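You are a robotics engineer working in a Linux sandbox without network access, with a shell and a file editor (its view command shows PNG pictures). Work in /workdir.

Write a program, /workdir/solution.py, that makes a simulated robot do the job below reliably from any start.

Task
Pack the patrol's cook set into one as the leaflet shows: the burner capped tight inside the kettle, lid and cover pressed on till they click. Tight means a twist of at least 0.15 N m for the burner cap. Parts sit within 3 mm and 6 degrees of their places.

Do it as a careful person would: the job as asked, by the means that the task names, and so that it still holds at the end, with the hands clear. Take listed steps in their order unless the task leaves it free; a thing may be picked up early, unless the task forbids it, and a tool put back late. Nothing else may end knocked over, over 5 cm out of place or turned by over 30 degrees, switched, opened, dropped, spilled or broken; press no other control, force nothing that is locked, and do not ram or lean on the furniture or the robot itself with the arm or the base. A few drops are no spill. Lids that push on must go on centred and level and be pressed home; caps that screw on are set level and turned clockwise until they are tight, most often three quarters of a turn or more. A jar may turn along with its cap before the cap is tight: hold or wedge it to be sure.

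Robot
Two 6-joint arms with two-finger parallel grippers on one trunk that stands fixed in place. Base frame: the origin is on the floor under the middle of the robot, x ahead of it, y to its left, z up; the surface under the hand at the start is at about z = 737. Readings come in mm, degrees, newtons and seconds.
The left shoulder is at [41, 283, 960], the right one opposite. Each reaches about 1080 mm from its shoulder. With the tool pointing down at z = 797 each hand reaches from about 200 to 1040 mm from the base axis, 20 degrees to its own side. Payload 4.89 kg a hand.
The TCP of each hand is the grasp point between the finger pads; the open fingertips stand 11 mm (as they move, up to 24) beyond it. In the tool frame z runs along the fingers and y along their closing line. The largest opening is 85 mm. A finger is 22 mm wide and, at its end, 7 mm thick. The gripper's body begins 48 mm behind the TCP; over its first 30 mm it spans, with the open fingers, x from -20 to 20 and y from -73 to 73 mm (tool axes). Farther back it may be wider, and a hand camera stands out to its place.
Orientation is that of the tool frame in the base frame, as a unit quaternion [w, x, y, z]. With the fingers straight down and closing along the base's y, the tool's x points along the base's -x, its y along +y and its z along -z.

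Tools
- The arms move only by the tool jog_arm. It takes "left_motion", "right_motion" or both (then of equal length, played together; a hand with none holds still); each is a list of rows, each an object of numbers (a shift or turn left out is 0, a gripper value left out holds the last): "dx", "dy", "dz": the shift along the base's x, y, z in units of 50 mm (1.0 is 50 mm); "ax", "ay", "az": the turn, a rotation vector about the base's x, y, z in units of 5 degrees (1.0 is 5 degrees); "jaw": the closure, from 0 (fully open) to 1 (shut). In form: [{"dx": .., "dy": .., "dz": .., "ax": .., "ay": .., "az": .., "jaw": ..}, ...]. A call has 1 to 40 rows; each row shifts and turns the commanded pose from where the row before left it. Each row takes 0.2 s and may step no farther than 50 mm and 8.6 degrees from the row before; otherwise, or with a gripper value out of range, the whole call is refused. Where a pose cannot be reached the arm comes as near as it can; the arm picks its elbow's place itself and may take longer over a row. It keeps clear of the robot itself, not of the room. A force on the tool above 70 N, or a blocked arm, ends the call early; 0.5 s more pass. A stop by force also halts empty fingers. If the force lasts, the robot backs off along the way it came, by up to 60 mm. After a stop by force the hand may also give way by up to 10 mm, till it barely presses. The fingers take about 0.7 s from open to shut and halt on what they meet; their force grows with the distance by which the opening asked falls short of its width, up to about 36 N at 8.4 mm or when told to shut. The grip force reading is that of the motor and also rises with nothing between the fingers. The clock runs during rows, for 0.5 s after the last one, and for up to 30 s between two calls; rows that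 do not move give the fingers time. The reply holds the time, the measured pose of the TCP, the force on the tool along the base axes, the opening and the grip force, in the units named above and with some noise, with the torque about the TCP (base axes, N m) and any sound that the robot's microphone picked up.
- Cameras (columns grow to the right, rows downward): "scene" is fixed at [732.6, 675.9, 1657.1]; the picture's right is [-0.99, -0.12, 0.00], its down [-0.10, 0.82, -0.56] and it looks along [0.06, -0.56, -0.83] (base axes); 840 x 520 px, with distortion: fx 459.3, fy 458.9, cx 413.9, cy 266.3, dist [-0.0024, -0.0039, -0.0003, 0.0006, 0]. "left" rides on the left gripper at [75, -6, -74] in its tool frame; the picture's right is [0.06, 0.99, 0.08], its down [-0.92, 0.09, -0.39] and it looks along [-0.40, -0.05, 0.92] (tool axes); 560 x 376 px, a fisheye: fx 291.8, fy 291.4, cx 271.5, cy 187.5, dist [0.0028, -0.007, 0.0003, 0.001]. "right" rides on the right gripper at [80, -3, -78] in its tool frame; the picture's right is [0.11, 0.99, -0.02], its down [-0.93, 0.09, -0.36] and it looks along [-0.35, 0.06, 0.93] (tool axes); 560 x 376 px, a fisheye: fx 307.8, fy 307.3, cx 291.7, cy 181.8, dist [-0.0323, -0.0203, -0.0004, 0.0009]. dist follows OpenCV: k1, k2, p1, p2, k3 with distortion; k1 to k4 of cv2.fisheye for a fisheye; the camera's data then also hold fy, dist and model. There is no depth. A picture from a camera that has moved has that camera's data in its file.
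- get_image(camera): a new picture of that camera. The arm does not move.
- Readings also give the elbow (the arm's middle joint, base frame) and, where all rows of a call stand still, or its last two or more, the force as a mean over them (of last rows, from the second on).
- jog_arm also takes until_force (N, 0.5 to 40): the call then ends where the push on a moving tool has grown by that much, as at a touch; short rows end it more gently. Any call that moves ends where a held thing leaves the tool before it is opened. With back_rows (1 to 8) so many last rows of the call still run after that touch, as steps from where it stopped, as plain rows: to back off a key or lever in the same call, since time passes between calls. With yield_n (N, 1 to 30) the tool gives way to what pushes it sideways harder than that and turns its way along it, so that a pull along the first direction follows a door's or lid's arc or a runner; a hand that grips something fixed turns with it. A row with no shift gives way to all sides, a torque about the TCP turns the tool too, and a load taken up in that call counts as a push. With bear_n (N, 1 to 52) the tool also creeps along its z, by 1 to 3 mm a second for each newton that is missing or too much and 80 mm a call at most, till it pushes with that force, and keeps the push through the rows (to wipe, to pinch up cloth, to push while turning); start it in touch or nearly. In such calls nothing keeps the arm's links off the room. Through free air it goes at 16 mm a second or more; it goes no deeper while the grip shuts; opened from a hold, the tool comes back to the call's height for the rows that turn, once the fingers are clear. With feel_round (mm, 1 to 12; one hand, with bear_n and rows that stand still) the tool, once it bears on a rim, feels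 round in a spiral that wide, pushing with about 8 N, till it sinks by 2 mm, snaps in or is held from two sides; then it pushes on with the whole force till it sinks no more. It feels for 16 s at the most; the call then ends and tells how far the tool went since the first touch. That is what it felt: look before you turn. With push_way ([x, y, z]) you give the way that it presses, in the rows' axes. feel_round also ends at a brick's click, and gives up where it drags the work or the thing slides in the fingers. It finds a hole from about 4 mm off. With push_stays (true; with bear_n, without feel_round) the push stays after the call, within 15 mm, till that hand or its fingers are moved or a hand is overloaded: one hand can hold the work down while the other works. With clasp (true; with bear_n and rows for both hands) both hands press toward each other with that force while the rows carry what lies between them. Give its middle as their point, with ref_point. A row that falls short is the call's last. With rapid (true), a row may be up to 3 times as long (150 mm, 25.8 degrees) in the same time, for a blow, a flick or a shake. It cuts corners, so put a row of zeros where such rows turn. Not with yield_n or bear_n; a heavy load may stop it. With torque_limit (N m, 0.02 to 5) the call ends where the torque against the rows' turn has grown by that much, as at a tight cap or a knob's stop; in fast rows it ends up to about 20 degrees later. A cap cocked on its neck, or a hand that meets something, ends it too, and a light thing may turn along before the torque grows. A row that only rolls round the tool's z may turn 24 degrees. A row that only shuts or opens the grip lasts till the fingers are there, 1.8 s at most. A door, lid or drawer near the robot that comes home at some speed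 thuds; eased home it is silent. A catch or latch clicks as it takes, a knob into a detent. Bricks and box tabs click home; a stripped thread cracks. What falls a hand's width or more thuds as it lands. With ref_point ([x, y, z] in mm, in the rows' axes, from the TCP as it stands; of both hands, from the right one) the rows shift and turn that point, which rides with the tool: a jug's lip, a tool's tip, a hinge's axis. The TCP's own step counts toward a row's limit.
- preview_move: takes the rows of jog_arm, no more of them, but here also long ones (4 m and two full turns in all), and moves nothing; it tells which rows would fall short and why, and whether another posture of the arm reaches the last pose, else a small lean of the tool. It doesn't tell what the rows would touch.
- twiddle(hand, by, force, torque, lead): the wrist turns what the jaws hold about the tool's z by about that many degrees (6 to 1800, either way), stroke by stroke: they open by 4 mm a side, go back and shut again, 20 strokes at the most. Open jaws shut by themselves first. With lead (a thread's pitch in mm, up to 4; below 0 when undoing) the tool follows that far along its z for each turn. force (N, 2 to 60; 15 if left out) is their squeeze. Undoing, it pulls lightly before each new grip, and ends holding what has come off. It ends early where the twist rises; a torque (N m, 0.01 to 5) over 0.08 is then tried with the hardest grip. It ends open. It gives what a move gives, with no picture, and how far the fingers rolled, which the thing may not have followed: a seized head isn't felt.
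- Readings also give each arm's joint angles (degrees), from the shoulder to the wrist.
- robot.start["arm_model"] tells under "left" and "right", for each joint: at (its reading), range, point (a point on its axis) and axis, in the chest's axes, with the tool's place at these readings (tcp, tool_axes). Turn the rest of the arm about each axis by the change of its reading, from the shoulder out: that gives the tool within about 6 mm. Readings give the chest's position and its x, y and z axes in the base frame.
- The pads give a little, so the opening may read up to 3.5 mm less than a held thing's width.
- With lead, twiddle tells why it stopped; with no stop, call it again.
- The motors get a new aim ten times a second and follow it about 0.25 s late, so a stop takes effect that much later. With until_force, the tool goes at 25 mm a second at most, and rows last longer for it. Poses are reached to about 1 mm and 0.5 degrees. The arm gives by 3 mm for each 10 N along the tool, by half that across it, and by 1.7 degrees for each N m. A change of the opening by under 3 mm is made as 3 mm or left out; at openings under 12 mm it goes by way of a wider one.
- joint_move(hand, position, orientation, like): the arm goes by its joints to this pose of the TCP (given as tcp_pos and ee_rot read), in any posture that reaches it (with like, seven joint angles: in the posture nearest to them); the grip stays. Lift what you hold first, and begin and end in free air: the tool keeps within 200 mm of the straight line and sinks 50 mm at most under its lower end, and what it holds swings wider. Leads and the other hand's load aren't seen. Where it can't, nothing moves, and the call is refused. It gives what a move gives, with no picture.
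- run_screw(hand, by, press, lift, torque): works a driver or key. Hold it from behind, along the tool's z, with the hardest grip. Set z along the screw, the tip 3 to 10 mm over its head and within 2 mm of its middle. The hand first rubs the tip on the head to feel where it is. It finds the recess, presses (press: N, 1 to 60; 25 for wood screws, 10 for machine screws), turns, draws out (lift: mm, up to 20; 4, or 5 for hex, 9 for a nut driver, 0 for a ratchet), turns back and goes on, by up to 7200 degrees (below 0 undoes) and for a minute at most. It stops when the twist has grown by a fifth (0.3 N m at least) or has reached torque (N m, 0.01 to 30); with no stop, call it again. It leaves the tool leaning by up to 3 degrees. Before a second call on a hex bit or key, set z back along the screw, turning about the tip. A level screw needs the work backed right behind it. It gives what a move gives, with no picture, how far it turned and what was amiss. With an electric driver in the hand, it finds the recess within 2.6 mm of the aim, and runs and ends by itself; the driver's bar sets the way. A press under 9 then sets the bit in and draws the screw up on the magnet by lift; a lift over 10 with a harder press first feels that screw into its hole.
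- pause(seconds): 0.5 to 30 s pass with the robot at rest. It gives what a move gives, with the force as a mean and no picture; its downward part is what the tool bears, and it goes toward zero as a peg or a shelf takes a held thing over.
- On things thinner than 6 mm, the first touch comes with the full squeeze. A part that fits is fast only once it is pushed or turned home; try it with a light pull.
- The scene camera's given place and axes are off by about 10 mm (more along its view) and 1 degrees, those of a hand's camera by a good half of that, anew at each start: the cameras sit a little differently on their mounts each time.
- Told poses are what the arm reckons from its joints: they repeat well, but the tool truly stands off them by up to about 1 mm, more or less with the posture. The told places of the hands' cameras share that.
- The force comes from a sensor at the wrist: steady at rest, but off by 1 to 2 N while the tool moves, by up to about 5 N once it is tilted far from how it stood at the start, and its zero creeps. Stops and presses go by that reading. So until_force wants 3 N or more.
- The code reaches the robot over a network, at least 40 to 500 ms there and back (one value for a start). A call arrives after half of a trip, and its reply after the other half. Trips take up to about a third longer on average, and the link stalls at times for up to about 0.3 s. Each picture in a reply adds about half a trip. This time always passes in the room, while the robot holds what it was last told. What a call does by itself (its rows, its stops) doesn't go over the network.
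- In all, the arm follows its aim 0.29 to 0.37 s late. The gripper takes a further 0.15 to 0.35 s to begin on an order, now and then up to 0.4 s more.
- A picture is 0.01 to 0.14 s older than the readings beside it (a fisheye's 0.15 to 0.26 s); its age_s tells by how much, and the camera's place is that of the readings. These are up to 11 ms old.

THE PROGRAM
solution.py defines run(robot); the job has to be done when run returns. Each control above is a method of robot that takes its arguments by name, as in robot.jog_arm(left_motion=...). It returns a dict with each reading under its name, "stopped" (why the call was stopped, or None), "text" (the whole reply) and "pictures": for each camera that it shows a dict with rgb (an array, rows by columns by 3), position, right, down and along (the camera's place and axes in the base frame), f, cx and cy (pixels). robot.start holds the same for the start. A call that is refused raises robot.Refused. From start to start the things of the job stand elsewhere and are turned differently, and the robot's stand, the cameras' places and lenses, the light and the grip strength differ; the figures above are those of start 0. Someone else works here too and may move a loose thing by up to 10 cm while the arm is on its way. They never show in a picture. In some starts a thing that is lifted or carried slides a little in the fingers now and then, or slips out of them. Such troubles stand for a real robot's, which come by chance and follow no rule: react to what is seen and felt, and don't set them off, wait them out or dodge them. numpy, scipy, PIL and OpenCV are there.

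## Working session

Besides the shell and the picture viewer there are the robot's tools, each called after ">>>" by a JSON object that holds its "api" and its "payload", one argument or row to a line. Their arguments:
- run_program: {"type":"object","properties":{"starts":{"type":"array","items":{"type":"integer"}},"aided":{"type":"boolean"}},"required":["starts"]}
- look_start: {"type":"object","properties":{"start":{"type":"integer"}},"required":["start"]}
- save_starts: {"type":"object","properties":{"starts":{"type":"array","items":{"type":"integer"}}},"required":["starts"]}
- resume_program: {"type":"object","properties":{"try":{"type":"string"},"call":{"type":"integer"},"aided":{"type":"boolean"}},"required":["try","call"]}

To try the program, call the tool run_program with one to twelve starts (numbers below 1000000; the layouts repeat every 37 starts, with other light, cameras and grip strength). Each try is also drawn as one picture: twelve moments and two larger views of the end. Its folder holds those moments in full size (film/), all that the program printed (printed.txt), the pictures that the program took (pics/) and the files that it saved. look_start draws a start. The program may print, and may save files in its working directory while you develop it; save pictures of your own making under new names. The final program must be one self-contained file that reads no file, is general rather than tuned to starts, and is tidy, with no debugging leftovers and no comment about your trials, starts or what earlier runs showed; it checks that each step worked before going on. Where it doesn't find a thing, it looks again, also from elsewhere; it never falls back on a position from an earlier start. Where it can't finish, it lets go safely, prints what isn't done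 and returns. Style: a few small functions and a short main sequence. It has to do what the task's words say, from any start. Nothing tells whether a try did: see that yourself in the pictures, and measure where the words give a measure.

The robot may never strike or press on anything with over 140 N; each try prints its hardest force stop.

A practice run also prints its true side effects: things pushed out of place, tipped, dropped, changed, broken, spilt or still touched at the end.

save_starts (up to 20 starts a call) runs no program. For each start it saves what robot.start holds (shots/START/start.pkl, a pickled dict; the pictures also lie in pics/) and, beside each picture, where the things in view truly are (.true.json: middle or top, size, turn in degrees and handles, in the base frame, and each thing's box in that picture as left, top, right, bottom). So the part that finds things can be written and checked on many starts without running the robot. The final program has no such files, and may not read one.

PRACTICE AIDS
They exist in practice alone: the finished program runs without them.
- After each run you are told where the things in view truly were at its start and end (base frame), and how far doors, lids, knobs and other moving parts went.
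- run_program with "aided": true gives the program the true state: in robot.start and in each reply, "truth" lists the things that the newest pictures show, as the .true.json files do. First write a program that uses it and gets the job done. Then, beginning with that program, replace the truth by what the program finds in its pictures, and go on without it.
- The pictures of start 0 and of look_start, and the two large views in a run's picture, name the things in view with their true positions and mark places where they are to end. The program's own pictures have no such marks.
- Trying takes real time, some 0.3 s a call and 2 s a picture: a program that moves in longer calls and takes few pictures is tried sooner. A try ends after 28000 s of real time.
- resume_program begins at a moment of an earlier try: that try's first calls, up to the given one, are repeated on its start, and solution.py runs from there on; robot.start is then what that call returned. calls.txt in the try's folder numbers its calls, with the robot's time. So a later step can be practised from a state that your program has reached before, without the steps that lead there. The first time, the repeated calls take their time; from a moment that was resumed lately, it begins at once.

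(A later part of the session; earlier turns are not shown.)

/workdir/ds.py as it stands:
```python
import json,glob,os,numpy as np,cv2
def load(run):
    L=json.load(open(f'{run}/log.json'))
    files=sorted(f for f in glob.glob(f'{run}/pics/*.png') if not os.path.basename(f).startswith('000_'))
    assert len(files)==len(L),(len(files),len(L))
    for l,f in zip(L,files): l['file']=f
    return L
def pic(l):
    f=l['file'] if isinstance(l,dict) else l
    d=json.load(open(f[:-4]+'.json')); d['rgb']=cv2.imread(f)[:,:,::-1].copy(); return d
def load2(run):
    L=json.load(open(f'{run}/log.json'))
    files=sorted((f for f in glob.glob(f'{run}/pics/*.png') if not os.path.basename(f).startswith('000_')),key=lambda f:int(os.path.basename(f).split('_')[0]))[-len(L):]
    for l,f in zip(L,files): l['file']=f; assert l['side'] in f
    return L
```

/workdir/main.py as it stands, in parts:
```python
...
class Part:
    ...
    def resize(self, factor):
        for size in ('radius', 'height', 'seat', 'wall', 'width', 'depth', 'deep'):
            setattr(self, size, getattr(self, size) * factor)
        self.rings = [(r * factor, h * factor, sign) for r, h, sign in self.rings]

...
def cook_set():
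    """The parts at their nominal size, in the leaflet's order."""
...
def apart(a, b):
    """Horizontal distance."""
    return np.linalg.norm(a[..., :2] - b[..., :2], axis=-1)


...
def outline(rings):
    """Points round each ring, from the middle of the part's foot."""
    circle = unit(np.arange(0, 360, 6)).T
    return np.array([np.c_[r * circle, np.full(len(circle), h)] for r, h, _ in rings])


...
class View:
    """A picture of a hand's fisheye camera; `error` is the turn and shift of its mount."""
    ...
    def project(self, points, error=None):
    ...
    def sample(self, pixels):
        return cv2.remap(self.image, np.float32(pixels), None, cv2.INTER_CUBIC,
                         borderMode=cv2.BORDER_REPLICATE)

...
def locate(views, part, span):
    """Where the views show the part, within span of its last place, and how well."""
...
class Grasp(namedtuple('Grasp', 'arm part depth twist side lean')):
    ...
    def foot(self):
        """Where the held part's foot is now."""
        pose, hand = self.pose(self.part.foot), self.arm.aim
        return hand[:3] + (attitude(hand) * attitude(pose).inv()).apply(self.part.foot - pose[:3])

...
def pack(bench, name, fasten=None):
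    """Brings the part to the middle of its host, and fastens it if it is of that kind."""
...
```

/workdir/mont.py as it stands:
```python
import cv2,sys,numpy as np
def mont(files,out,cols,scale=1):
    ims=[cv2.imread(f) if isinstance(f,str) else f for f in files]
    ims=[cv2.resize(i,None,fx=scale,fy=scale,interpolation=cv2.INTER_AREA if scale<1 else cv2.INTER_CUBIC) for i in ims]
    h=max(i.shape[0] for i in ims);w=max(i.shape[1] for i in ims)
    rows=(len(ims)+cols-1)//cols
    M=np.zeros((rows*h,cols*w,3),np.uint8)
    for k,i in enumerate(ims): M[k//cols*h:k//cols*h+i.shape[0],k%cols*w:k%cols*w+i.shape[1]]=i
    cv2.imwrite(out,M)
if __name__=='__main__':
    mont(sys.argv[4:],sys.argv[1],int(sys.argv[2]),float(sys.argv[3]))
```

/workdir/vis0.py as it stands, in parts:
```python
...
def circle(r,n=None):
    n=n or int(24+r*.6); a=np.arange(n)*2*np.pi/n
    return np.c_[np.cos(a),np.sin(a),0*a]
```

```bash
cd /workdir && python - <<'E'
import json
Q=[dict(run='068_start224',call=196,part='burner',d=d,on=on,aside=a,only=1) for d,on,a in [(40,1,[0,-8]),(40,2,[0,8])]]
Q+=[dict(run='068_start220',call=c,part=p,d=d,on=2,aside=[0,0],only=1) for p,c in (('flame ring',276),('cap',300),('simmer ring',379)) for d in (58,38,19)]
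json.dump(Q,open('/workdir/exp/queue.json','w'))
E
```

```text
(no output)
```

>>> {"api": "resume_program", "payload": {
  "try": "068_start224",
  "call": 196,
  "aided": true
}}

```text
start 224: the program ran to its end; ended at 475 s after 17 calls; force stops 0; side effects: none; picture: runs/075_start224/film.png
truly, at the start (base frame, mm): cooker stand middle [780.0, -187.0, 759.0], turned -113.0 degrees; large billy middle [749.0, -401.0, 761.0], turned -92.0 degrees; medium billy middle [573.0, -368.0, 763.0], turned 66.0 degrees; small billy middle [612.0, 16.0, 765.0], turned -91.0 degrees; camp kettle middle [661.0, -565.0, 765.0], turned -12.0 degrees; spirit burner middle [648.0, -255.0, 748.0], turned 151.0 degrees; flame ring middle [1002.0, 139.0, 744.0], turned -132.0 degrees; simmer ring middle [559.0, -230.0, 743.0], turned 158.0 degrees; burner cap middle [610.0, 175.0, 746.0], turned -37.0 degrees; camp kettle lid middle [733.0, 226.0, 747.0], turned -100.0 degrees; cooker cover middle [782.0, 39.0, 772.0], turned -88.0 degrees
truly, at the end (base frame, mm): cooker stand middle [697.0, -140.0, 759.0], turned -107.0 degrees; large billy middle [697.0, -140.0, 765.0], turned -70.0 degrees; medium billy middle [698.0, -139.0, 771.0], turned 88.0 degrees; small billy middle [697.0, -139.0, 776.0], turned -98.0 degrees; camp kettle middle [697.0, -139.0, 780.0], turned 27.0 degrees; spirit burner middle [620.0, -408.0, 748.0], turned 147.0 degrees; flame ring middle [1002.0, 139.0, 744.0], turned -132.0 degrees; simmer ring middle [559.0, -230.0, 743.0], turned 158.0 degrees; burner cap middle [610.0, 175.0, 746.0], turned -37.0 degrees; camp kettle lid middle [733.0, 226.0, 747.0], turned -100.0 degrees; cooker cover middle [782.0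, 39.0, 772.0], turned -88.0 degrees; cook set leaflet middle [1052.0, -261.0, 878.0], turned -113.0 degrees
{'run': '068_start224', 'call': 196, 'part': 'burner', 'd': 40, 'on': 1, 'aside': [0, -8], 'only': 1}
opened at 47.0
fell seen [ -77. -269.] tilt 0 z [-1. 23.] kettle [697.0, -139.0, 780.0] 0 #15
END calls 15 pictures 6 time 475 cpu 0
```

>>> {"api": "resume_program", "payload": {
  "try": "068_start224",
  "call": 196,
  "aided": true
}}

```text
start 224: the program ran to its end; ended at 480 s after 20 calls; force stops 0; side effects: none; picture: runs/076_start224/film.png
truly, at the start (base frame, mm): cooker stand middle [780.0, -187.0, 759.0], turned -113.0 degrees; large billy middle [749.0, -401.0, 761.0], turned -92.0 degrees; medium billy middle [573.0, -368.0, 763.0], turned 66.0 degrees; small billy middle [612.0, 16.0, 765.0], turned -91.0 degrees; camp kettle middle [661.0, -565.0, 765.0], turned -12.0 degrees; spirit burner middle [648.0, -255.0, 748.0], turned 151.0 degrees; flame ring middle [1002.0, 139.0, 744.0], turned -132.0 degrees; simmer ring middle [559.0, -230.0, 743.0], turned 158.0 degrees; burner cap middle [610.0, 175.0, 746.0], turned -37.0 degrees; camp kettle lid middle [733.0, 226.0, 747.0], turned -100.0 degrees; cooker cover middle [782.0, 39.0, 772.0], turned -88.0 degrees
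truly, at the end (base frame, mm): cooker stand middle [697.0, -140.0, 759.0], turned -107.0 degrees; large billy middle [697.0, -140.0, 765.0], turned -70.0 degrees; medium billy middle [698.0, -139.0, 771.0], turned 88.0 degrees; small billy middle [697.0, -139.0, 776.0], turned -98.0 degrees; camp kettle middle [697.0, -139.0, 780.0], turned 27.0 degrees; spirit burner middle [694.0, -139.0, 767.0], turned -147.0 degrees; flame ring middle [1002.0, 139.0, 744.0], turned -132.0 degrees; simmer ring middle [559.0, -230.0, 743.0], turned 158.0 degrees; burner cap middle [610.0, 175.0, 746.0], turned -37.0 degrees; camp kettle lid middle [733.0, 226.0, 747.0], turned -100.0 degrees; cooker cover middle [782.0, 39.0, 772.0], turned -88.0 degrees; cook set leaflet middle [1052.0, -261.0, 878.0], turned -113.0 degrees
{'run': '068_start224', 'call': 196, 'part': 'burner', 'd': 40, 'on': 2, 'aside': [0, 8], 'only': 1}
opened at 31.0
fell seen [-3.  0.] tilt 180 z [18. 42.] kettle [697.0, -139.0, 780.0] 0 #18
END calls 18 pictures 6 time 480 cpu 0
```

>>> {"api": "resume_program", "payload": {
  "try": "068_start220",
  "call": 276,
  "aided": true
}}

```text
start 220: the program ran to its end; ended at 667 s after 22 calls; force stops 0; side effects: none; picture: runs/077_start220/film.png
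truly, at the start (base frame, mm): cooker stand middle [867.0, 30.0, 759.0], turned -91.0 degrees; large billy middle [770.0, -137.0, 761.0], turned -76.0 degrees; medium billy middle [946.0, -127.0, 762.0], turned -45.0 degrees; small billy middle [891.0, -361.0, 764.0], turned -79.0 degrees; camp kettle middle [881.0, 274.0, 764.0], turned 58.0 degrees; spirit burner middle [763.0, 494.0, 747.0], turned 137.0 degrees; flame ring middle [706.0, 36.0, 744.0], turned -118.0 degrees; simmer ring middle [723.0, -29.0, 742.0], turned 51.0 degrees; burner cap middle [624.0, 374.0, 745.0], turned 141.0 degrees; camp kettle lid middle [890.0, 419.0, 746.0], turned -132.0 degrees; cooker cover middle [698.0, 244.0, 772.0], turned -75.0 degrees
truly, at the end (base frame, mm): cooker stand middle [697.0, 160.0, 759.0], turned -85.0 degrees; large billy middle [697.0, 160.0, 764.0], turned -54.0 degrees; medium billy middle [697.0, 160.0, 770.0], turned -21.0 degrees; small billy middle [697.0, 160.0, 776.0], turned -40.0 degrees; camp kettle middle [698.0, 160.0, 779.0], turned 48.0 degrees; spirit burner middle [698.0, 159.0, 766.0], turned 109.0 degrees; flame ring middle [698.0, 110.0, 815.0], turned -109.0 degrees; simmer ring middle [723.0, -29.0, 742.0], turned 51.0 degrees; burner cap middle [624.0, 374.0, 745.0], turned 141.0 degrees; camp kettle lid middle [890.0, 419.0, 746.0], turned -132.0 degrees; cooker cover middle [750.0, 369.0, 772.0], turned -64.0 degrees; cook set leaflet middle [1152.0, 101.0, 859.0], turned -95.0 degrees
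{'run': '068_start220', 'call': 276, 'part': 'flame ring', 'd': 58, 'on': 2, 'aside': [0, 0], 'only': 1}
opened at 53.0
fell seen [  0. -50.] tilt 43 z [60. 99.] kettle [698.0, 160.0, 779.0] 0 #20
END calls 20 pictures 6 time 667 cpu 0
```

>>> {"api": "resume_program", "payload": {
  "try": "068_start220",
  "call": 276,
  "aided": true
}}

```text
start 220: the program ran to its end; ended at 668 s after 23 calls; force stops 0; side effects: none; picture: runs/078_start220/film.png
truly, at the start (base frame, mm): cooker stand middle [867.0, 30.0, 759.0], turned -91.0 degrees; large billy middle [770.0, -137.0, 761.0], turned -76.0 degrees; medium billy middle [946.0, -127.0, 762.0], turned -45.0 degrees; small billy middle [891.0, -361.0, 764.0], turned -79.0 degrees; camp kettle middle [881.0, 274.0, 764.0], turned 58.0 degrees; spirit burner middle [763.0, 494.0, 747.0], turned 137.0 degrees; flame ring middle [706.0, 36.0, 744.0], turned -118.0 degrees; simmer ring middle [723.0, -29.0, 742.0], turned 51.0 degrees; burner cap middle [624.0, 374.0, 745.0], turned 141.0 degrees; camp kettle lid middle [890.0, 419.0, 746.0], turned -132.0 degrees; cooker cover middle [698.0, 244.0, 772.0], turned -75.0 degrees
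truly, at the end (base frame, mm): cooker stand middle [697.0, 160.0, 759.0], turned -85.0 degrees; large billy middle [697.0, 160.0, 764.0], turned -54.0 degrees; medium billy middle [697.0, 160.0, 770.0], turned -21.0 degrees; small billy middle [697.0, 160.0, 776.0], turned -40.0 degrees; camp kettle middle [698.0, 160.0, 779.0], turned 48.0 degrees; spirit burner middle [697.0, 161.0, 766.0], turned 108.0 degrees; flame ring middle [706.0, 115.0, 769.0], turned -169.0 degrees; simmer ring middle [723.0, -29.0, 742.0], turned 51.0 degrees; burner cap middle [624.0, 374.0, 745.0], turned 141.0 degrees; camp kettle lid middle [890.0, 419.0, 746.0], turned -132.0 degrees; cooker cover middle [750.0, 369.0, 772.0], turned -64.0 degrees; cook set leaflet middle [1152.0, 101.0, 859.0], turned -95.0 degrees
{'run': '068_start220', 'call': 276, 'part': 'flame ring', 'd': 38, 'on': 2, 'aside': [0, 0], 'only': 1}
opened at 35.0
fell seen [  8. -45.] tilt 90 z [14. 54.] kettle [698.0, 160.0, 779.0] 0 #21
END calls 21 pictures 6 time 668 cpu 0
```

>>> {"api": "resume_program", "payload": {
  "try": "068_start220",
  "call": 276,
  "aided": true
}}

```text
start 220: the program ran to its end; ended at 659 s after 16 calls; force stops 0; side effects: none; picture: runs/079_start220/film.png
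truly, at the start (base frame, mm): cooker stand middle [867.0, 30.0, 759.0], turned -91.0 degrees; large billy middle [770.0, -137.0, 761.0], turned -76.0 degrees; medium billy middle [946.0, -127.0, 762.0], turned -45.0 degrees; small billy middle [891.0, -361.0, 764.0], turned -79.0 degrees; camp kettle middle [881.0, 274.0, 764.0], turned 58.0 degrees; spirit burner middle [763.0, 494.0, 747.0], turned 137.0 degrees; flame ring middle [706.0, 36.0, 744.0], turned -118.0 degrees; simmer ring middle [723.0, -29.0, 742.0], turned 51.0 degrees; burner cap middle [624.0, 374.0, 745.0], turned 141.0 degrees; camp kettle lid middle [890.0, 419.0, 746.0], turned -132.0 degrees; cooker cover middle [698.0, 244.0, 772.0], turned -75.0 degrees
truly, at the end (base frame, mm): cooker stand middle [697.0, 160.0, 759.0], turned -85.0 degrees; large billy middle [697.0, 160.0, 764.0], turned -54.0 degrees; medium billy middle [697.0, 160.0, 770.0], turned -21.0 degrees; small billy middle [697.0, 160.0, 776.0], turned -40.0 degrees; camp kettle middle [698.0, 160.0, 779.0], turned 48.0 degrees; spirit burner middle [698.0, 160.0, 766.0], turned 109.0 degrees; flame ring middle [697.0, 160.0, 778.0], turned 138.0 degrees; simmer ring middle [723.0, -29.0, 742.0], turned 51.0 degrees; burner cap middle [624.0, 374.0, 745.0], turned 141.0 degrees; camp kettle lid middle [890.0, 419.0, 746.0], turned -132.0 degrees; cooker cover middle [750.0, 369.0, 772.0], turned -64.0 degrees; cook set leaflet middle [1152.0, 101.0, 859.0], turned -95.0 degrees
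{'run': '068_start220', 'call': 276, 'part': 'flame ring', 'd': 19, 'on': 2, 'aside': [0, 0], 'only': 1}
opened at 18.0
fell seen [-1.  0.] tilt 180 z [34. 51.] kettle [698.0, 160.0, 779.0] 0 #14
END calls 14 pictures 6 time 659 cpu 0
```

>>> {"api": "resume_program", "payload": {
  "try": "068_start220",
  "call": 300,
  "aided": true
}}

```text
start 220: the program ran to its end; ended at 706 s after 25 calls; force stops 0; side effects: none; picture: runs/080_start220/film.png
truly, at the start (base frame, mm): cooker stand middle [867.0, 30.0, 759.0], turned -91.0 degrees; large billy middle [770.0, -137.0, 761.0], turned -76.0 degrees; medium billy middle [946.0, -127.0, 762.0], turned -45.0 degrees; small billy middle [891.0, -361.0, 764.0], turned -79.0 degrees; camp kettle middle [881.0, 274.0, 764.0], turned 58.0 degrees; spirit burner middle [763.0, 494.0, 747.0], turned 137.0 degrees; flame ring middle [706.0, 36.0, 744.0], turned -118.0 degrees; simmer ring middle [723.0, -29.0, 742.0], turned 51.0 degrees; burner cap middle [624.0, 374.0, 745.0], turned 141.0 degrees; camp kettle lid middle [890.0, 419.0, 746.0], turned -132.0 degrees; cooker cover middle [698.0, 244.0, 772.0], turned -75.0 degrees
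truly, at the end (base frame, mm): cooker stand middle [697.0, 160.0, 759.0], turned -85.0 degrees; large billy middle [697.0, 160.0, 764.0], turned -54.0 degrees; medium billy middle [697.0, 160.0, 770.0], turned -21.0 degrees; small billy middle [697.0, 160.0, 776.0], turned -40.0 degrees; camp kettle middle [698.0, 160.0, 779.0], turned 48.0 degrees; spirit burner middle [697.0, 159.0, 766.0], turned 109.0 degrees; flame ring middle [697.0, 159.0, 777.0], turned -109.0 degrees; simmer ring middle [723.0, -29.0, 742.0], turned 51.0 degrees; burner cap middle [625.0, 294.0, 745.0], turned -91.0 degrees; camp kettle lid middle [890.0, 419.0, 746.0], turned -132.0 degrees; cooker cover middle [750.0, 369.0, 772.0], turned -64.0 degrees; cook set leaflet middle [1152.0, 101.0, 859.0], turned -95.0 degrees
{'run': '068_start220', 'call': 300, 'part': 'cap', 'd': 58, 'on': 2, 'aside': [0, 0], 'only': 1}
opened at 59.0
fell seen [-73. 134.] tilt 180 z [ 0. 19.] kettle [698.0, 160.0, 779.0] 0 #23
END calls 23 pictures 6 time 706 cpu 0
```

>>> {"api": "resume_program", "payload": {
  "try": "068_start220",
  "call": 300,
  "aided": true
}}

```text
start 220: the program ran to its end; ended at 695 s after 16 calls; force stops 0; side effects: none; picture: runs/081_start220/film.png
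truly, at the start (base frame, mm): cooker stand middle [867.0, 30.0, 759.0], turned -91.0 degrees; large billy middle [770.0, -137.0, 761.0], turned -76.0 degrees; medium billy middle [946.0, -127.0, 762.0], turned -45.0 degrees; small billy middle [891.0, -361.0, 764.0], turned -79.0 degrees; camp kettle middle [881.0, 274.0, 764.0], turned 58.0 degrees; spirit burner middle [763.0, 494.0, 747.0], turned 137.0 degrees; flame ring middle [706.0, 36.0, 744.0], turned -118.0 degrees; simmer ring middle [723.0, -29.0, 742.0], turned 51.0 degrees; burner cap middle [624.0, 374.0, 745.0], turned 141.0 degrees; camp kettle lid middle [890.0, 419.0, 746.0], turned -132.0 degrees; cooker cover middle [698.0, 244.0, 772.0], turned -75.0 degrees
truly, at the end (base frame, mm): cooker stand middle [697.0, 160.0, 759.0], turned -85.0 degrees; large billy middle [697.0, 160.0, 764.0], turned -54.0 degrees; medium billy middle [697.0, 160.0, 770.0], turned -21.0 degrees; small billy middle [697.0, 160.0, 776.0], turned -40.0 degrees; camp kettle middle [698.0, 160.0, 779.0], turned 48.0 degrees; spirit burner middle [697.0, 159.0, 766.0], turned 109.0 degrees; flame ring middle [697.0, 159.0, 777.0], turned -109.0 degrees; simmer ring middle [723.0, -29.0, 742.0], turned 51.0 degrees; burner cap middle [674.0, 197.0, 818.0], turned 120.0 degrees; camp kettle lid middle [890.0, 419.0, 746.0], turned -132.0 degrees; cooker cover middle [750.0, 369.0, 772.0], turned -64.0 degrees; cook set leaflet middle [1152.0, 101.0, 859.0], turned -95.0 degrees
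{'run': '068_start220', 'call': 300, 'part': 'cap', 'd': 38, 'on': 2, 'aside': [0, 0], 'only': 1}
opened at 39.0
fell seen [-24.  37.] tilt 9 z [69. 96.] kettle [698.0, 160.0, 779.0] 0 #14
END calls 14 pictures 6 time 695 cpu 0
```

>>> {"api": "resume_program", "payload": {
  "try": "068_start220",
  "call": 300,
  "aided": true
}}

```text
start 220: the program ran to its end; ended at 698 s after 18 calls; force stops 0; side effects: none; picture: runs/082_start220/film.png
truly, at the start (base frame, mm): cooker stand middle [867.0, 30.0, 759.0], turned -91.0 degrees; large billy middle [770.0, -137.0, 761.0], turned -76.0 degrees; medium billy middle [946.0, -127.0, 762.0], turned -45.0 degrees; small billy middle [891.0, -361.0, 764.0], turned -79.0 degrees; camp kettle middle [881.0, 274.0, 764.0], turned 58.0 degrees; spirit burner middle [763.0, 494.0, 747.0], turned 137.0 degrees; flame ring middle [706.0, 36.0, 744.0], turned -118.0 degrees; simmer ring middle [723.0, -29.0, 742.0], turned 51.0 degrees; burner cap middle [624.0, 374.0, 745.0], turned 141.0 degrees; camp kettle lid middle [890.0, 419.0, 746.0], turned -132.0 degrees; cooker cover middle [698.0, 244.0, 772.0], turned -75.0 degrees
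truly, at the end (base frame, mm): cooker stand middle [697.0, 160.0, 759.0], turned -85.0 degrees; large billy middle [697.0, 160.0, 764.0], turned -54.0 degrees; medium billy middle [697.0, 160.0, 770.0], turned -21.0 degrees; small billy middle [697.0, 160.0, 776.0], turned -40.0 degrees; camp kettle middle [698.0, 160.0, 779.0], turned 48.0 degrees; spirit burner middle [698.0, 159.0, 766.0], turned 109.0 degrees; flame ring middle [697.0, 160.0, 777.0], turned -106.0 degrees; simmer ring middle [723.0, -29.0, 742.0], turned 51.0 degrees; burner cap middle [677.0, 184.0, 781.0], turned 50.0 degrees; camp kettle lid middle [890.0, 419.0, 746.0], turned -132.0 degrees; cooker cover middle [750.0, 369.0, 772.0], turned -64.0 degrees; cook set leaflet middle [1152.0, 101.0, 859.0], turned -95.0 degrees
{'run': '068_start220', 'call': 300, 'part': 'cap', 'd': 19, 'on': 2, 'aside': [0, 0], 'only': 1}
opened at 20.0
fell seen [-21.  24.] tilt 88 z [17. 74.] kettle [698.0, 160.0, 779.0] 0 #16
END calls 16 pictures 6 time 698 cpu 0
```

>>> {"api": "resume_program", "payload": {
  "try": "068_start220",
  "call": 379,
  "aided": true
}}

```text
start 220: the program ran to its end; ended at 858 s after 18 calls; force stops 0; side effects: none; picture: runs/083_start220/film.png
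truly, at the start (base frame, mm): cooker stand middle [867.0, 30.0, 759.0], turned -91.0 degrees; large billy middle [770.0, -137.0, 761.0], turned -76.0 degrees; medium billy middle [946.0, -127.0, 762.0], turned -45.0 degrees; small billy middle [891.0, -361.0, 764.0], turned -79.0 degrees; camp kettle middle [881.0, 274.0, 764.0], turned 58.0 degrees; spirit burner middle [763.0, 494.0, 747.0], turned 137.0 degrees; flame ring middle [706.0, 36.0, 744.0], turned -118.0 degrees; simmer ring middle [723.0, -29.0, 742.0], turned 51.0 degrees; burner cap middle [624.0, 374.0, 745.0], turned 141.0 degrees; camp kettle lid middle [890.0, 419.0, 746.0], turned -132.0 degrees; cooker cover middle [698.0, 244.0, 772.0], turned -75.0 degrees
truly, at the end (base frame, mm): cooker stand middle [697.0, 160.0, 759.0], turned -85.0 degrees; large billy middle [697.0, 160.0, 764.0], turned -54.0 degrees; medium billy middle [697.0, 160.0, 770.0], turned -22.0 degrees; small billy middle [697.0, 160.0, 776.0], turned -42.0 degrees; camp kettle middle [699.0, 159.0, 779.0], turned 45.0 degrees; simmer ring middle [716.0, 2.0, 742.0], turned -46.0 degrees; burner cap middle [699.0, 159.0, 781.0], turned -160.0 degrees; camp kettle lid middle [890.0, 419.0, 746.0], turned -132.0 degrees; cooker cover middle [750.0, 369.0, 772.0], turned -64.0 degrees; cook set leaflet middle [1152.0, 101.0, 859.0], turned -95.0 degrees
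{'run': '068_start220', 'call': 379, 'part': 'simmer ring', 'd': 58, 'on': 2, 'aside': [0, 0], 'only': 1}
opened at 58.0
fell seen [  17. -157.] tilt 180 z [ 0. 13.] kettle [699.0, 159.0, 779.0] 0 #16
END calls 16 pictures 6 time 858 cpu 0
```

>>> {"api": "resume_program", "payload": {
  "try": "068_start220",
  "call": 379,
  "aided": true
}}

```text
start 220: the program ran to its end; ended at 857 s after 17 calls; force stops 0; side effects: none; picture: runs/084_start220/film.png
truly, at the start (base frame, mm): cooker stand middle [867.0, 30.0, 759.0], turned -91.0 degrees; large billy middle [770.0, -137.0, 761.0], turned -76.0 degrees; medium billy middle [946.0, -127.0, 762.0], turned -45.0 degrees; small billy middle [891.0, -361.0, 764.0], turned -79.0 degrees; camp kettle middle [881.0, 274.0, 764.0], turned 58.0 degrees; spirit burner middle [763.0, 494.0, 747.0], turned 137.0 degrees; flame ring middle [706.0, 36.0, 744.0], turned -118.0 degrees; simmer ring middle [723.0, -29.0, 742.0], turned 51.0 degrees; burner cap middle [624.0, 374.0, 745.0], turned 141.0 degrees; camp kettle lid middle [890.0, 419.0, 746.0], turned -132.0 degrees; cooker cover middle [698.0, 244.0, 772.0], turned -75.0 degrees
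truly, at the end (base frame, mm): cooker stand middle [697.0, 160.0, 759.0], turned -85.0 degrees; large billy middle [697.0, 160.0, 764.0], turned -54.0 degrees; medium billy middle [697.0, 160.0, 770.0], turned -22.0 degrees; small billy middle [697.0, 160.0, 776.0], turned -42.0 degrees; camp kettle middle [699.0, 159.0, 779.0], turned 45.0 degrees; simmer ring middle [703.0, -83.0, 742.0], turned 55.0 degrees; burner cap middle [699.0, 159.0, 781.0], turned -160.0 degrees; camp kettle lid middle [890.0, 419.0, 746.0], turned -132.0 degrees; cooker cover middle [750.0, 369.0, 772.0], turned -64.0 degrees; cook set leaflet middle [1152.0, 101.0, 859.0], turned -95.0 degrees
{'run': '068_start220', 'call': 379, 'part': 'simmer ring', 'd': 38, 'on': 2, 'aside': [0, 0], 'only': 1}
opened at 38.0
fell seen [   4. -242.] tilt 0 z [ 0. 13.] kettle [699.0, 159.0, 779.0] 0 #15
END calls 15 pictures 6 time 857 cpu 0
```

>>> {"api": "resume_program", "payload": {
  "try": "068_start220",
  "call": 379,
  "aided": true
}}

```text
start 220: the program ran to its end; ended at 858 s after 17 calls; force stops 0; side effects: none; picture: runs/085_start220/film.png
truly, at the start (base frame, mm): cooker stand middle [867.0, 30.0, 759.0], turned -91.0 degrees; large billy middle [770.0, -137.0, 761.0], turned -76.0 degrees; medium billy middle [946.0, -127.0, 762.0], turned -45.0 degrees; small billy middle [891.0, -361.0, 764.0], turned -79.0 degrees; camp kettle middle [881.0, 274.0, 764.0], turned 58.0 degrees; spirit burner middle [763.0, 494.0, 747.0], turned 137.0 degrees; flame ring middle [706.0, 36.0, 744.0], turned -118.0 degrees; simmer ring middle [723.0, -29.0, 742.0], turned 51.0 degrees; burner cap middle [624.0, 374.0, 745.0], turned 141.0 degrees; camp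 kettle lid middle [890.0, 419.0, 746.0], turned -132.0 degrees; cooker cover middle [698.0, 244.0, 772.0], turned -75.0 degrees
truly, at the end (base frame, mm): cooker stand middle [697.0, 160.0, 759.0], turned -85.0 degrees; large billy middle [697.0, 160.0, 764.0], turned -54.0 degrees; medium billy middle [697.0, 160.0, 770.0], turned -22.0 degrees; small billy middle [697.0, 160.0, 776.0], turned -42.0 degrees; camp kettle middle [699.0, 158.0, 779.0], turned 45.0 degrees; simmer ring middle [703.0, 128.0, 784.0], turned 1.0 degrees; burner cap middle [698.0, 161.0, 781.0], turned -161.0 degrees; camp kettle lid middle [890.0, 419.0, 746.0], turned -132.0 degrees; cooker cover middle [750.0, 369.0, 772.0], turned -64.0 degrees; cook set leaflet middle [1152.0, 101.0, 859.0], turned -95.0 degrees
{'run': '068_start220', 'call': 379, 'part': 'simmer ring', 'd': 19, 'on': 2, 'aside': [0, 0], 'only': 1}
opened at 19.0
fell seen [  4. -30.] tilt 96 z [11. 88.] kettle [699.0, 158.0, 779.0] 0 #15
END calls 15 pictures 6 time 857 cpu 0
```

```bash
cd /workdir && cp main.py solution.py && F=""; for r in 073 076 077 078 079 081 082 085; do d=$(ls -d runs/${r}_*); F="$F $(ls $d/pics/*.png | sort -V | tail -1)"; done; echo $F; python mont.py v/a.png 3 1 $F
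```

```text
runs/073_start224/pics/253_right.png runs/076_start224/pics/254_right.png runs/077_start220/pics/340_left.png runs/078_start220/pics/341_left.png runs/079_start220/pics/334_left.png runs/081_start220/pics/361_left.png runs/082_start220/pics/363_left.png runs/085_start220/pics/446_right.png
```

View /workdir/v/a.png

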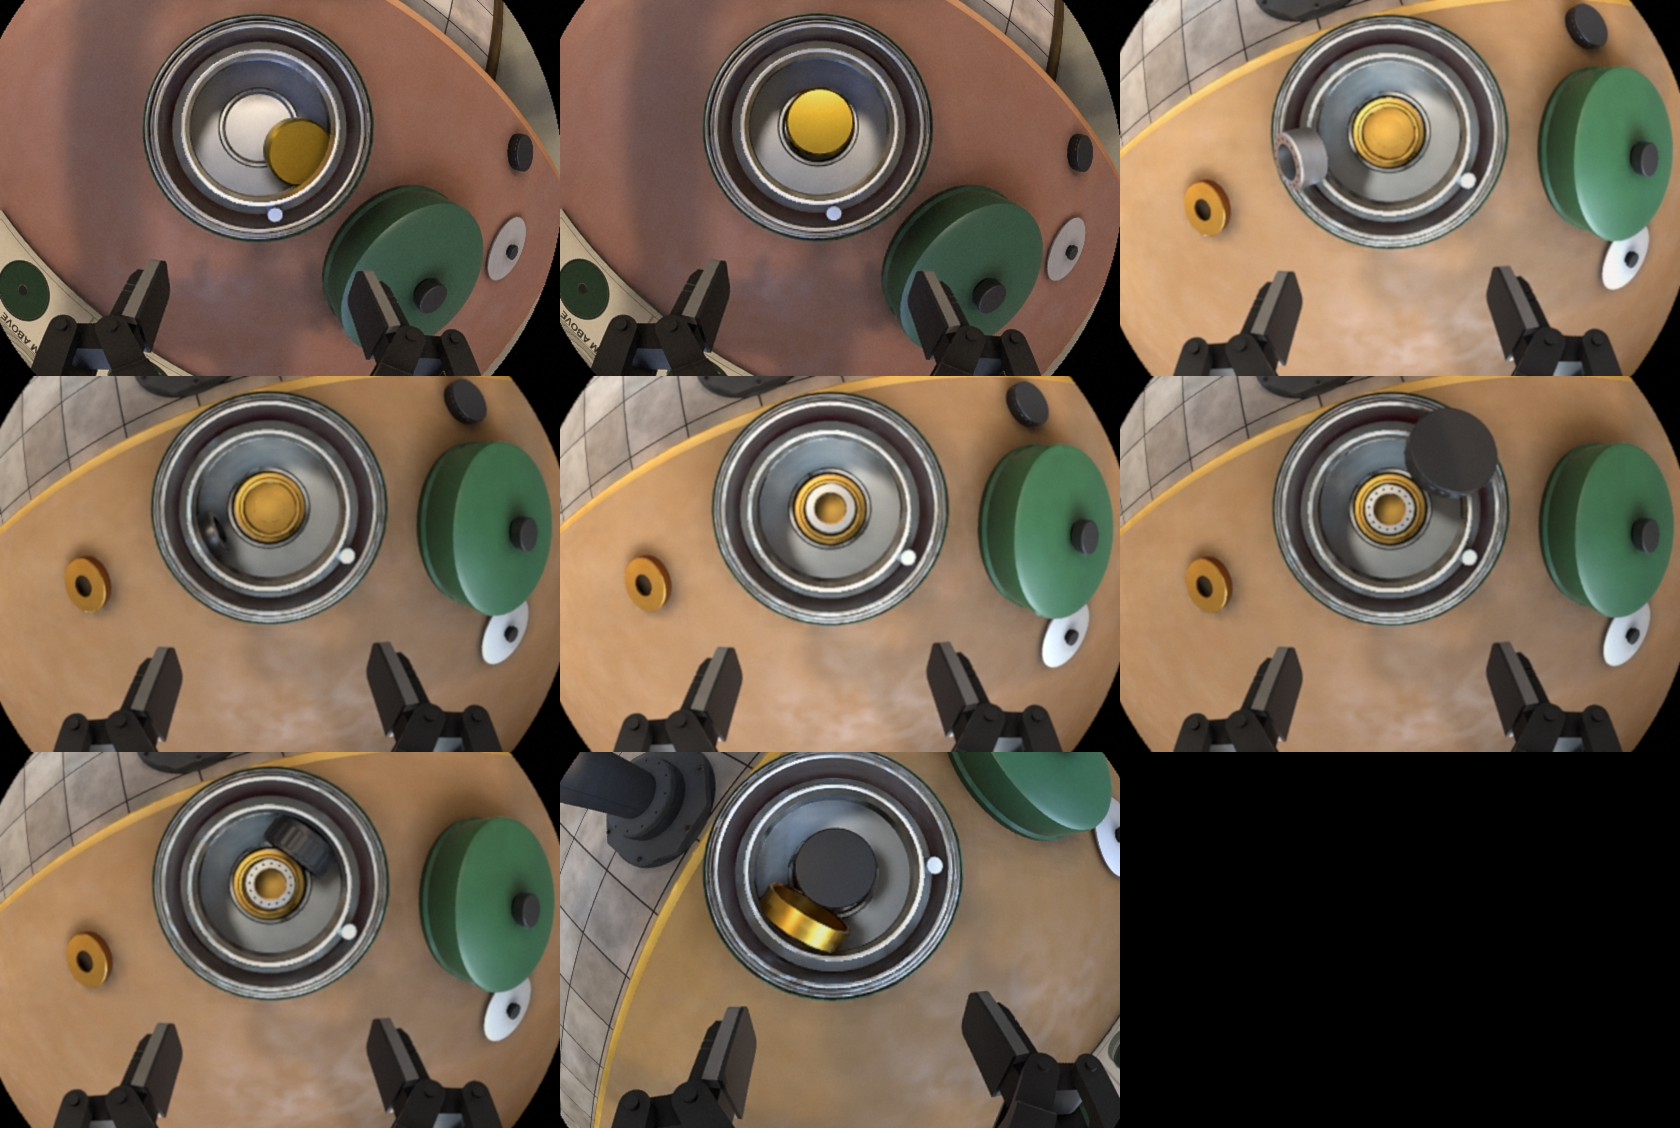

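```bash
cd /workdir && cat > t_face.py <<'E'
import glob,json,numpy as np,cand as m,collections
from dataclasses import replace
from ds import load2,pic
R=collections.defaultdict(list)
def rough(view,part):
    band=m.outline([(s*part.radius,part.height+1,0) for s in (.76,.81,.86)])
    sh=view.sample(view.project(band+part.foot)).sum(2); return np.abs(np.gradient(sh)).mean()/(sh.mean()+30)
def test(l,n,span,up=0):
    c=l['cal']; p={q.name:q for q in m.cook_set()}[n]; p.resize(c['scale']); p.foot=np.r_[c['feet']['kettle'][:2],c['z']+p.seat+up]
    d=replace(p,rings=[(.98*p.radius,p.height,0)]); v=m.View(pic(l),np.array(c['err']))
    xy,s=m.locate([v],d,span); o=xy-d.foot[:2]; d.foot=np.r_[xy,d.foot[2]]; return s,rough(v,d),o
N=['kettle','burner','flame ring','cap','simmer ring']
for d in sorted(glob.glob('runs/06[28]_*')+glob.glob('runs/05[69]_*')+glob.glob('runs/02[4-7]_*')):
    try: L=load2(d)
    except Exception: continue
    last={}
    for l in L:
        for n in N:
            if l['ctx'] and l['ctx'][0].startswith(('pack('+n,'pack(<'+n)) and l['ctx'][-1].startswith('close_view') and m.apart(np.array(l['truth'][n]['centre']),np.array(l['truth']['stand']['centre']))<6: last[n]=l
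    for a,n in zip(N,N[1:]):
        if a in last: R[n,'absent'].append(test(last[a],n,34,3)[0])
        if n in last: s,r,o=test(last[n],n,8); R[n,'present'].append(s); R[n,'rough'].append(r)
for k,v in R.items(): v=np.sort(v); print(k,len(v),v[:4].round(3),np.median(v).round(3),v[-4:].round(3))
for r,n in (('073','burner'),('074','burner'),('076','burner'),('077','flame ring'),('078','flame ring'),('079','flame ring'),('081','cap'),('082','cap'),('085','simmer ring')):
    print(r,n,*[np.round(x,3) for x in test(load2(glob.glob(f'runs/{r}_*')[0])[-1],n,34,3)])
E
time python t_face.py
```

```text
('burner', 'absent') 48 [-0.109 -0.074  0.033  0.038] 0.222 [0.352 0.37  0.4   0.509]
('burner', 'present') 48 [0.742 0.746 0.748 0.755] 0.772 [0.789 0.79  0.792 0.796]
('burner', 'rough') 48 [0.099 0.1   0.106 0.115] 0.174 [0.228 0.235 0.236 0.242]
('flame ring', 'absent') 48 [0.128 0.149 0.15  0.163] 0.182 [0.218 0.218 0.219 0.221]
('flame ring', 'present') 47 [0.763 0.772 0.775 0.776] 0.795 [0.805 0.806 0.807 0.808]
('flame ring', 'rough') 47 [0.059 0.064 0.064 0.064] 0.087 [0.106 0.108 0.109 0.111]
('cap', 'absent') 47 [0.394 0.399 0.405 0.416] 0.469 [0.524 0.551 0.554 0.595]
('cap', 'present') 48 [0.549 0.572 0.575 0.597] 0.64 [0.692 0.708 0.708 0.749]
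('cap', 'rough') 48 [0.008 0.009 0.009 0.01 ] 0.016 [0.023 0.028 0.029 0.055]
('simmer ring', 'absent') 48 [-0.241 -0.167 -0.136 -0.125] 0.066 [0.251 0.261 0.327 0.383]
('simmer ring', 'present') 48 [0.771 0.776 0.778 0.78 ] 0.79 [0.803 0.803 0.803 0.805]
('simmer ring', 'rough') 48 [0.01  0.011 0.012 0.014] 0.018 [0.021 0.022 0.022 0.022]
073 burner 0.637 0.07 [ 8.223 29.741]
074 burner 0.759 0.135 [2.073 3.218]
076 burner 0.719 0.05 [-2.811  1.56 ]
077 flame ring 0.291 0.067 [33.922 -7.181]
078 flame ring 0.245 0.093 [-21.429 -26.386]
079 flame ring 0.793 0.011 [-0.787  0.444]
081 cap 0.498 0.184 [-5.813 -1.833]
082 cap 0.468 0.144 [ 2.625 -4.965]
085 simmer ring 0.292 0.103 [ 2.416 -2.526]
real	0m9.265s
user	0m7.784s
sys	0m0.666s
```

```bash
cd /workdir && cat >> t_face.py <<'E'
import cv2
from mont import mont
ims=[]
for r,n in (('073','burner'),('074','burner'),('076','burner'),('079','flame ring')):
    l=load2(glob.glob(f'runs/{r}_*')[0])[-1]; c=l['cal']
    for up in (0,3):
        s,ro,o=test(l,n,34,up); print(r,up,s,ro,o)
        p={q.name:q for q in m.cook_set()}[n]; p.resize(c['scale']); f=np.r_[c['feet']['kettle'][:2]+o,c['z']+p.seat+up]; v=m.View(pic(l),np.array(c['err']))
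        cen=v.project(f[None]+[0,0,p.height])[0].round().astype(int); im=cv2.resize(cv2.imread(l['file'])[cen[1]-50:cen[1]+50,cen[0]-50:cen[0]+50],None,fx=4,fy=4,interpolation=cv2.INTER_CUBIC)
        for q in v.project(m.outline([(.98*p.radius,p.height,0),(.86*p.radius,p.height+1,0)])+f).reshape(-1,2): cv2.circle(im,tuple(((q-cen+50.5)*4).astype(int).tolist()),1,(0,0,255))
        ims.append(im)
mont(ims,'v/a.png',4)
E
sed -i 's/return np.abs(np.gradient(sh)).mean()\/(sh.mean()+30)/return np.median(np.abs(np.gradient(sh)).mean((0,1)))\/(sh.mean()+30)/' t_face.py; python t_face.py | grep -v "absent\|present"
```

```text
('burner', 'rough') 48 [0.089 0.093 0.098 0.103] 0.141 [0.204 0.205 0.205 0.213]
('flame ring', 'rough') 47 [0.062 0.064 0.064 0.065] 0.095 [0.115 0.115 0.117 0.121]
('cap', 'rough') 48 [0.008 0.008 0.009 0.009] 0.015 [0.019 0.019 0.019 0.026]
('simmer ring', 'rough') 48 [0.009 0.009 0.011 0.014] 0.018 [0.021 0.021 0.023 0.024]
073 burner 0.637 0.062 [ 8.223 29.741]
074 burner 0.759 0.107 [2.073 3.218]
076 burner 0.719 0.022 [-2.811  1.56 ]
077 flame ring 0.291 0.05 [33.922 -7.181]
078 flame ring 0.245 0.047 [-21.429 -26.386]
079 flame ring 0.793 0.009 [-0.787  0.444]
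081 cap 0.498 0.179 [-5.813 -1.833]
082 cap 0.468 0.123 [ 2.625 -4.965]
085 simmer ring 0.292 0.061 [ 2.416 -2.526]
073 0 0.6537300651060413 0.06852482 [ 7.97531922 29.73160505]
073 3 0.6369382252965851 0.062450998 [ 8.22329452 29.74084254]
074 0 0.7424026318102321 0.12376526 [2.85478153 3.97574533]
074 3 0.7590827181118982 0.106831625 [2.07284158 3.21845956]
076 0 0.7468187727199965 0.018741403 [-3.32024705  1.05425705]
076 3 0.718619099679036 0.022479225 [-2.81116488  1.55955141]
079 0 0.7972389463181503 0.0075574457 [-0.71236689  0.56670677]
079 3 0.7926413075036136 0.00941509 [-0.78732991  0.44412916]
```

View /workdir/v/a.png

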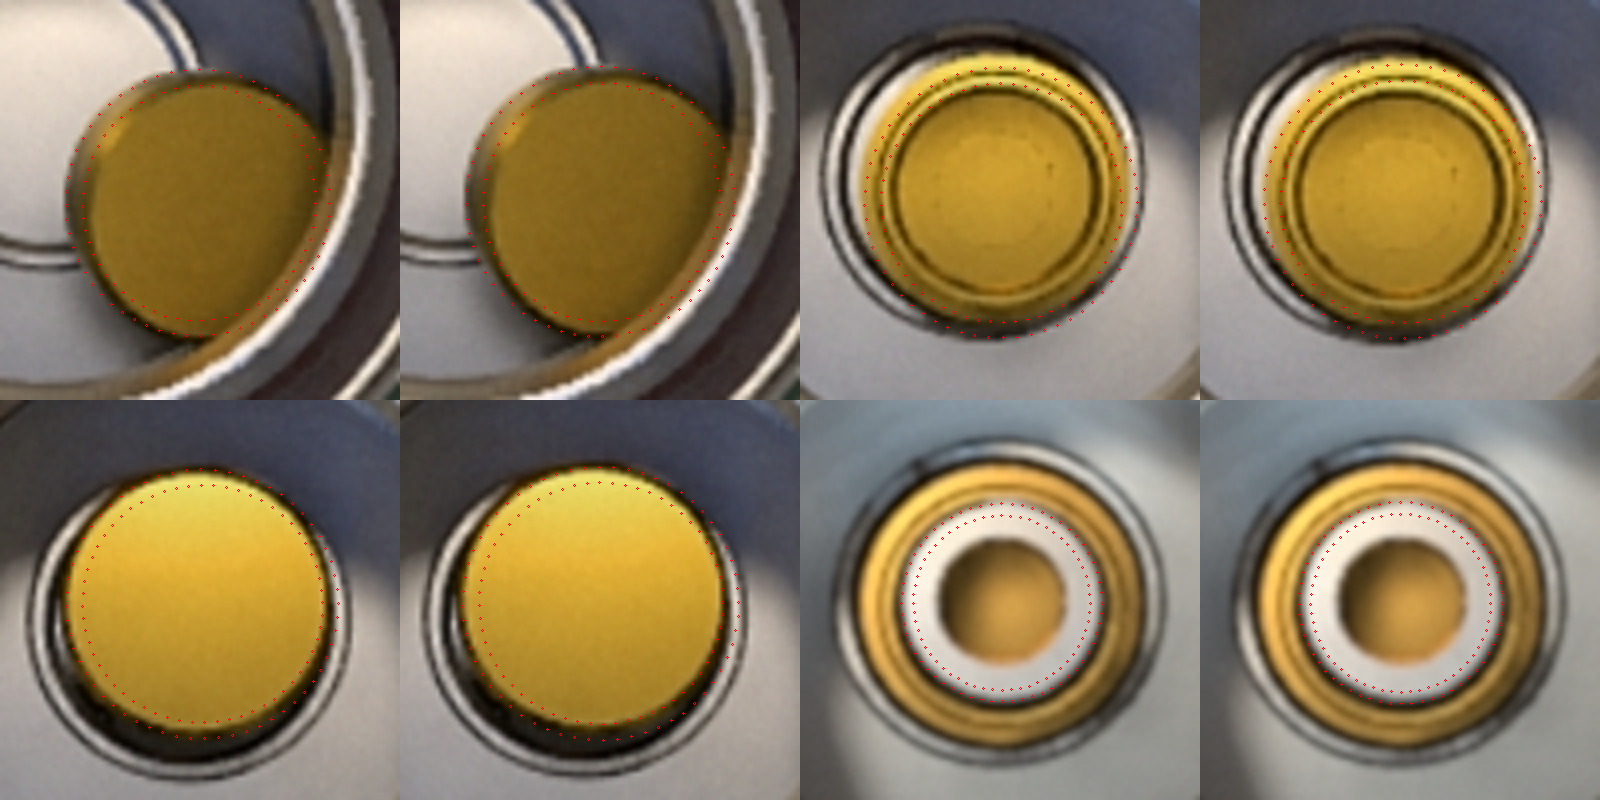

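```bash
cd /workdir && cat t_fall.py; cat ed.py; grep -l " close " runs/*/log.json | tr '\n' ' '
```

```text
import sys,glob,re,numpy as np,json,pickle,cand as m
from dataclasses import replace
from ds import load2,pic
np.set_printoptions(precision=2,suppress=True,linewidth=200)
class Rb: start=pickle.load(open('shots/0/start.pkl','rb'))
V=lambda l: m.View(pic(l),np.array(l['cal']['err']))
def scores(b,views,p,grid):
    rim=replace(p,rings=[(.98*p.radius,p.height,0)]); s=np.array([m.match_lying(views,p,grid).max(0),.75*m.match(views,rim,grid)])
    return s*((b.room(grid,but=[p]).min(-1)>5)&(b.inside(grid)>-20))
def rough(v,p):
    s=v.sample(v.project(m.outline([(k*p.radius,p.height+1,0) for k in(.76,.81,.86)])+p.foot)).sum(2); return np.abs(np.gradient(s)).mean()/(s.mean()+30)
def test(b,views,cl,p,tag):
    t=p.foot.copy(); far=m.apart(b.GRID,t)>45; s=scores(b,views,p,b.GRID); q=s.max(0)
    out=f'{s[:,~far].max(1)} d{m.apart(b.GRID[~far][q[~far].argmax()],t):2.0f} else {s[:,far].max(1)} {b.GRID[far][q[far].argmax()].astype(int)}'.ljust(48)
    for l in cl:
        v=V(l)
        try: a=m.find_fallen(b,[v],p,m.grid_between(t-50,t+50,1.)); out+=f'| {a if a is not None else "UP" if m.top_is_up(v,p) else "DOWN"} {100*rough(v,p):.1f} '
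        except m.Trouble: out+='| none '
    print(' ',tag.ljust(4),p.name.ljust(11),out,flush=True)
for r in sys.argv[1:]:
    L=load2('runs/'+r); c=L[-1]['cal']; b=m.Bench(Rb); b.z=c['z']; b.areas=list(np.load(f'runs/030_{r[4:]}/area.npz').values())
    for p in b.parts.values(): p.resize(c['scale'])
    print(r)
    for tag in('up','side','down'):
        views=[V(l) for l in L if l['ctx'][:1]==[tag+' over']]; last=[l for l in L if l['ctx'][:1]==[tag+' close simmer ring']][0]
        for n in m.SMOOTH_TOP:
            for k,p in b.parts.items(): p.foot=np.array(last['cal']['feet'][k])
            test(b,views,[l for l in L if l['ctx'][:1]==[tag+' close '+n]],b.parts[n],tag)
class Ed:
    def __init__(s,f='/workdir/main.py'): s.f=f; s.s=open(f).read()
    def sub(s,a,b,new):
        i=s.s.index(a); j=s.s.index(b,i); s.s=s.s[:i]+new+s.s[j:]
    def rep(s,a,b):
        assert s.s.count(a)==1,(a,s.s.count(a)); s.s=s.s.replace(a,b)
    def save(s): open(s.f,'w').write(s.s)
runs/038_start144/log.json runs/039_start144/log.json runs/040_start126/log.json runs/041_start149/log.json runs/042_start120/log.json 
```

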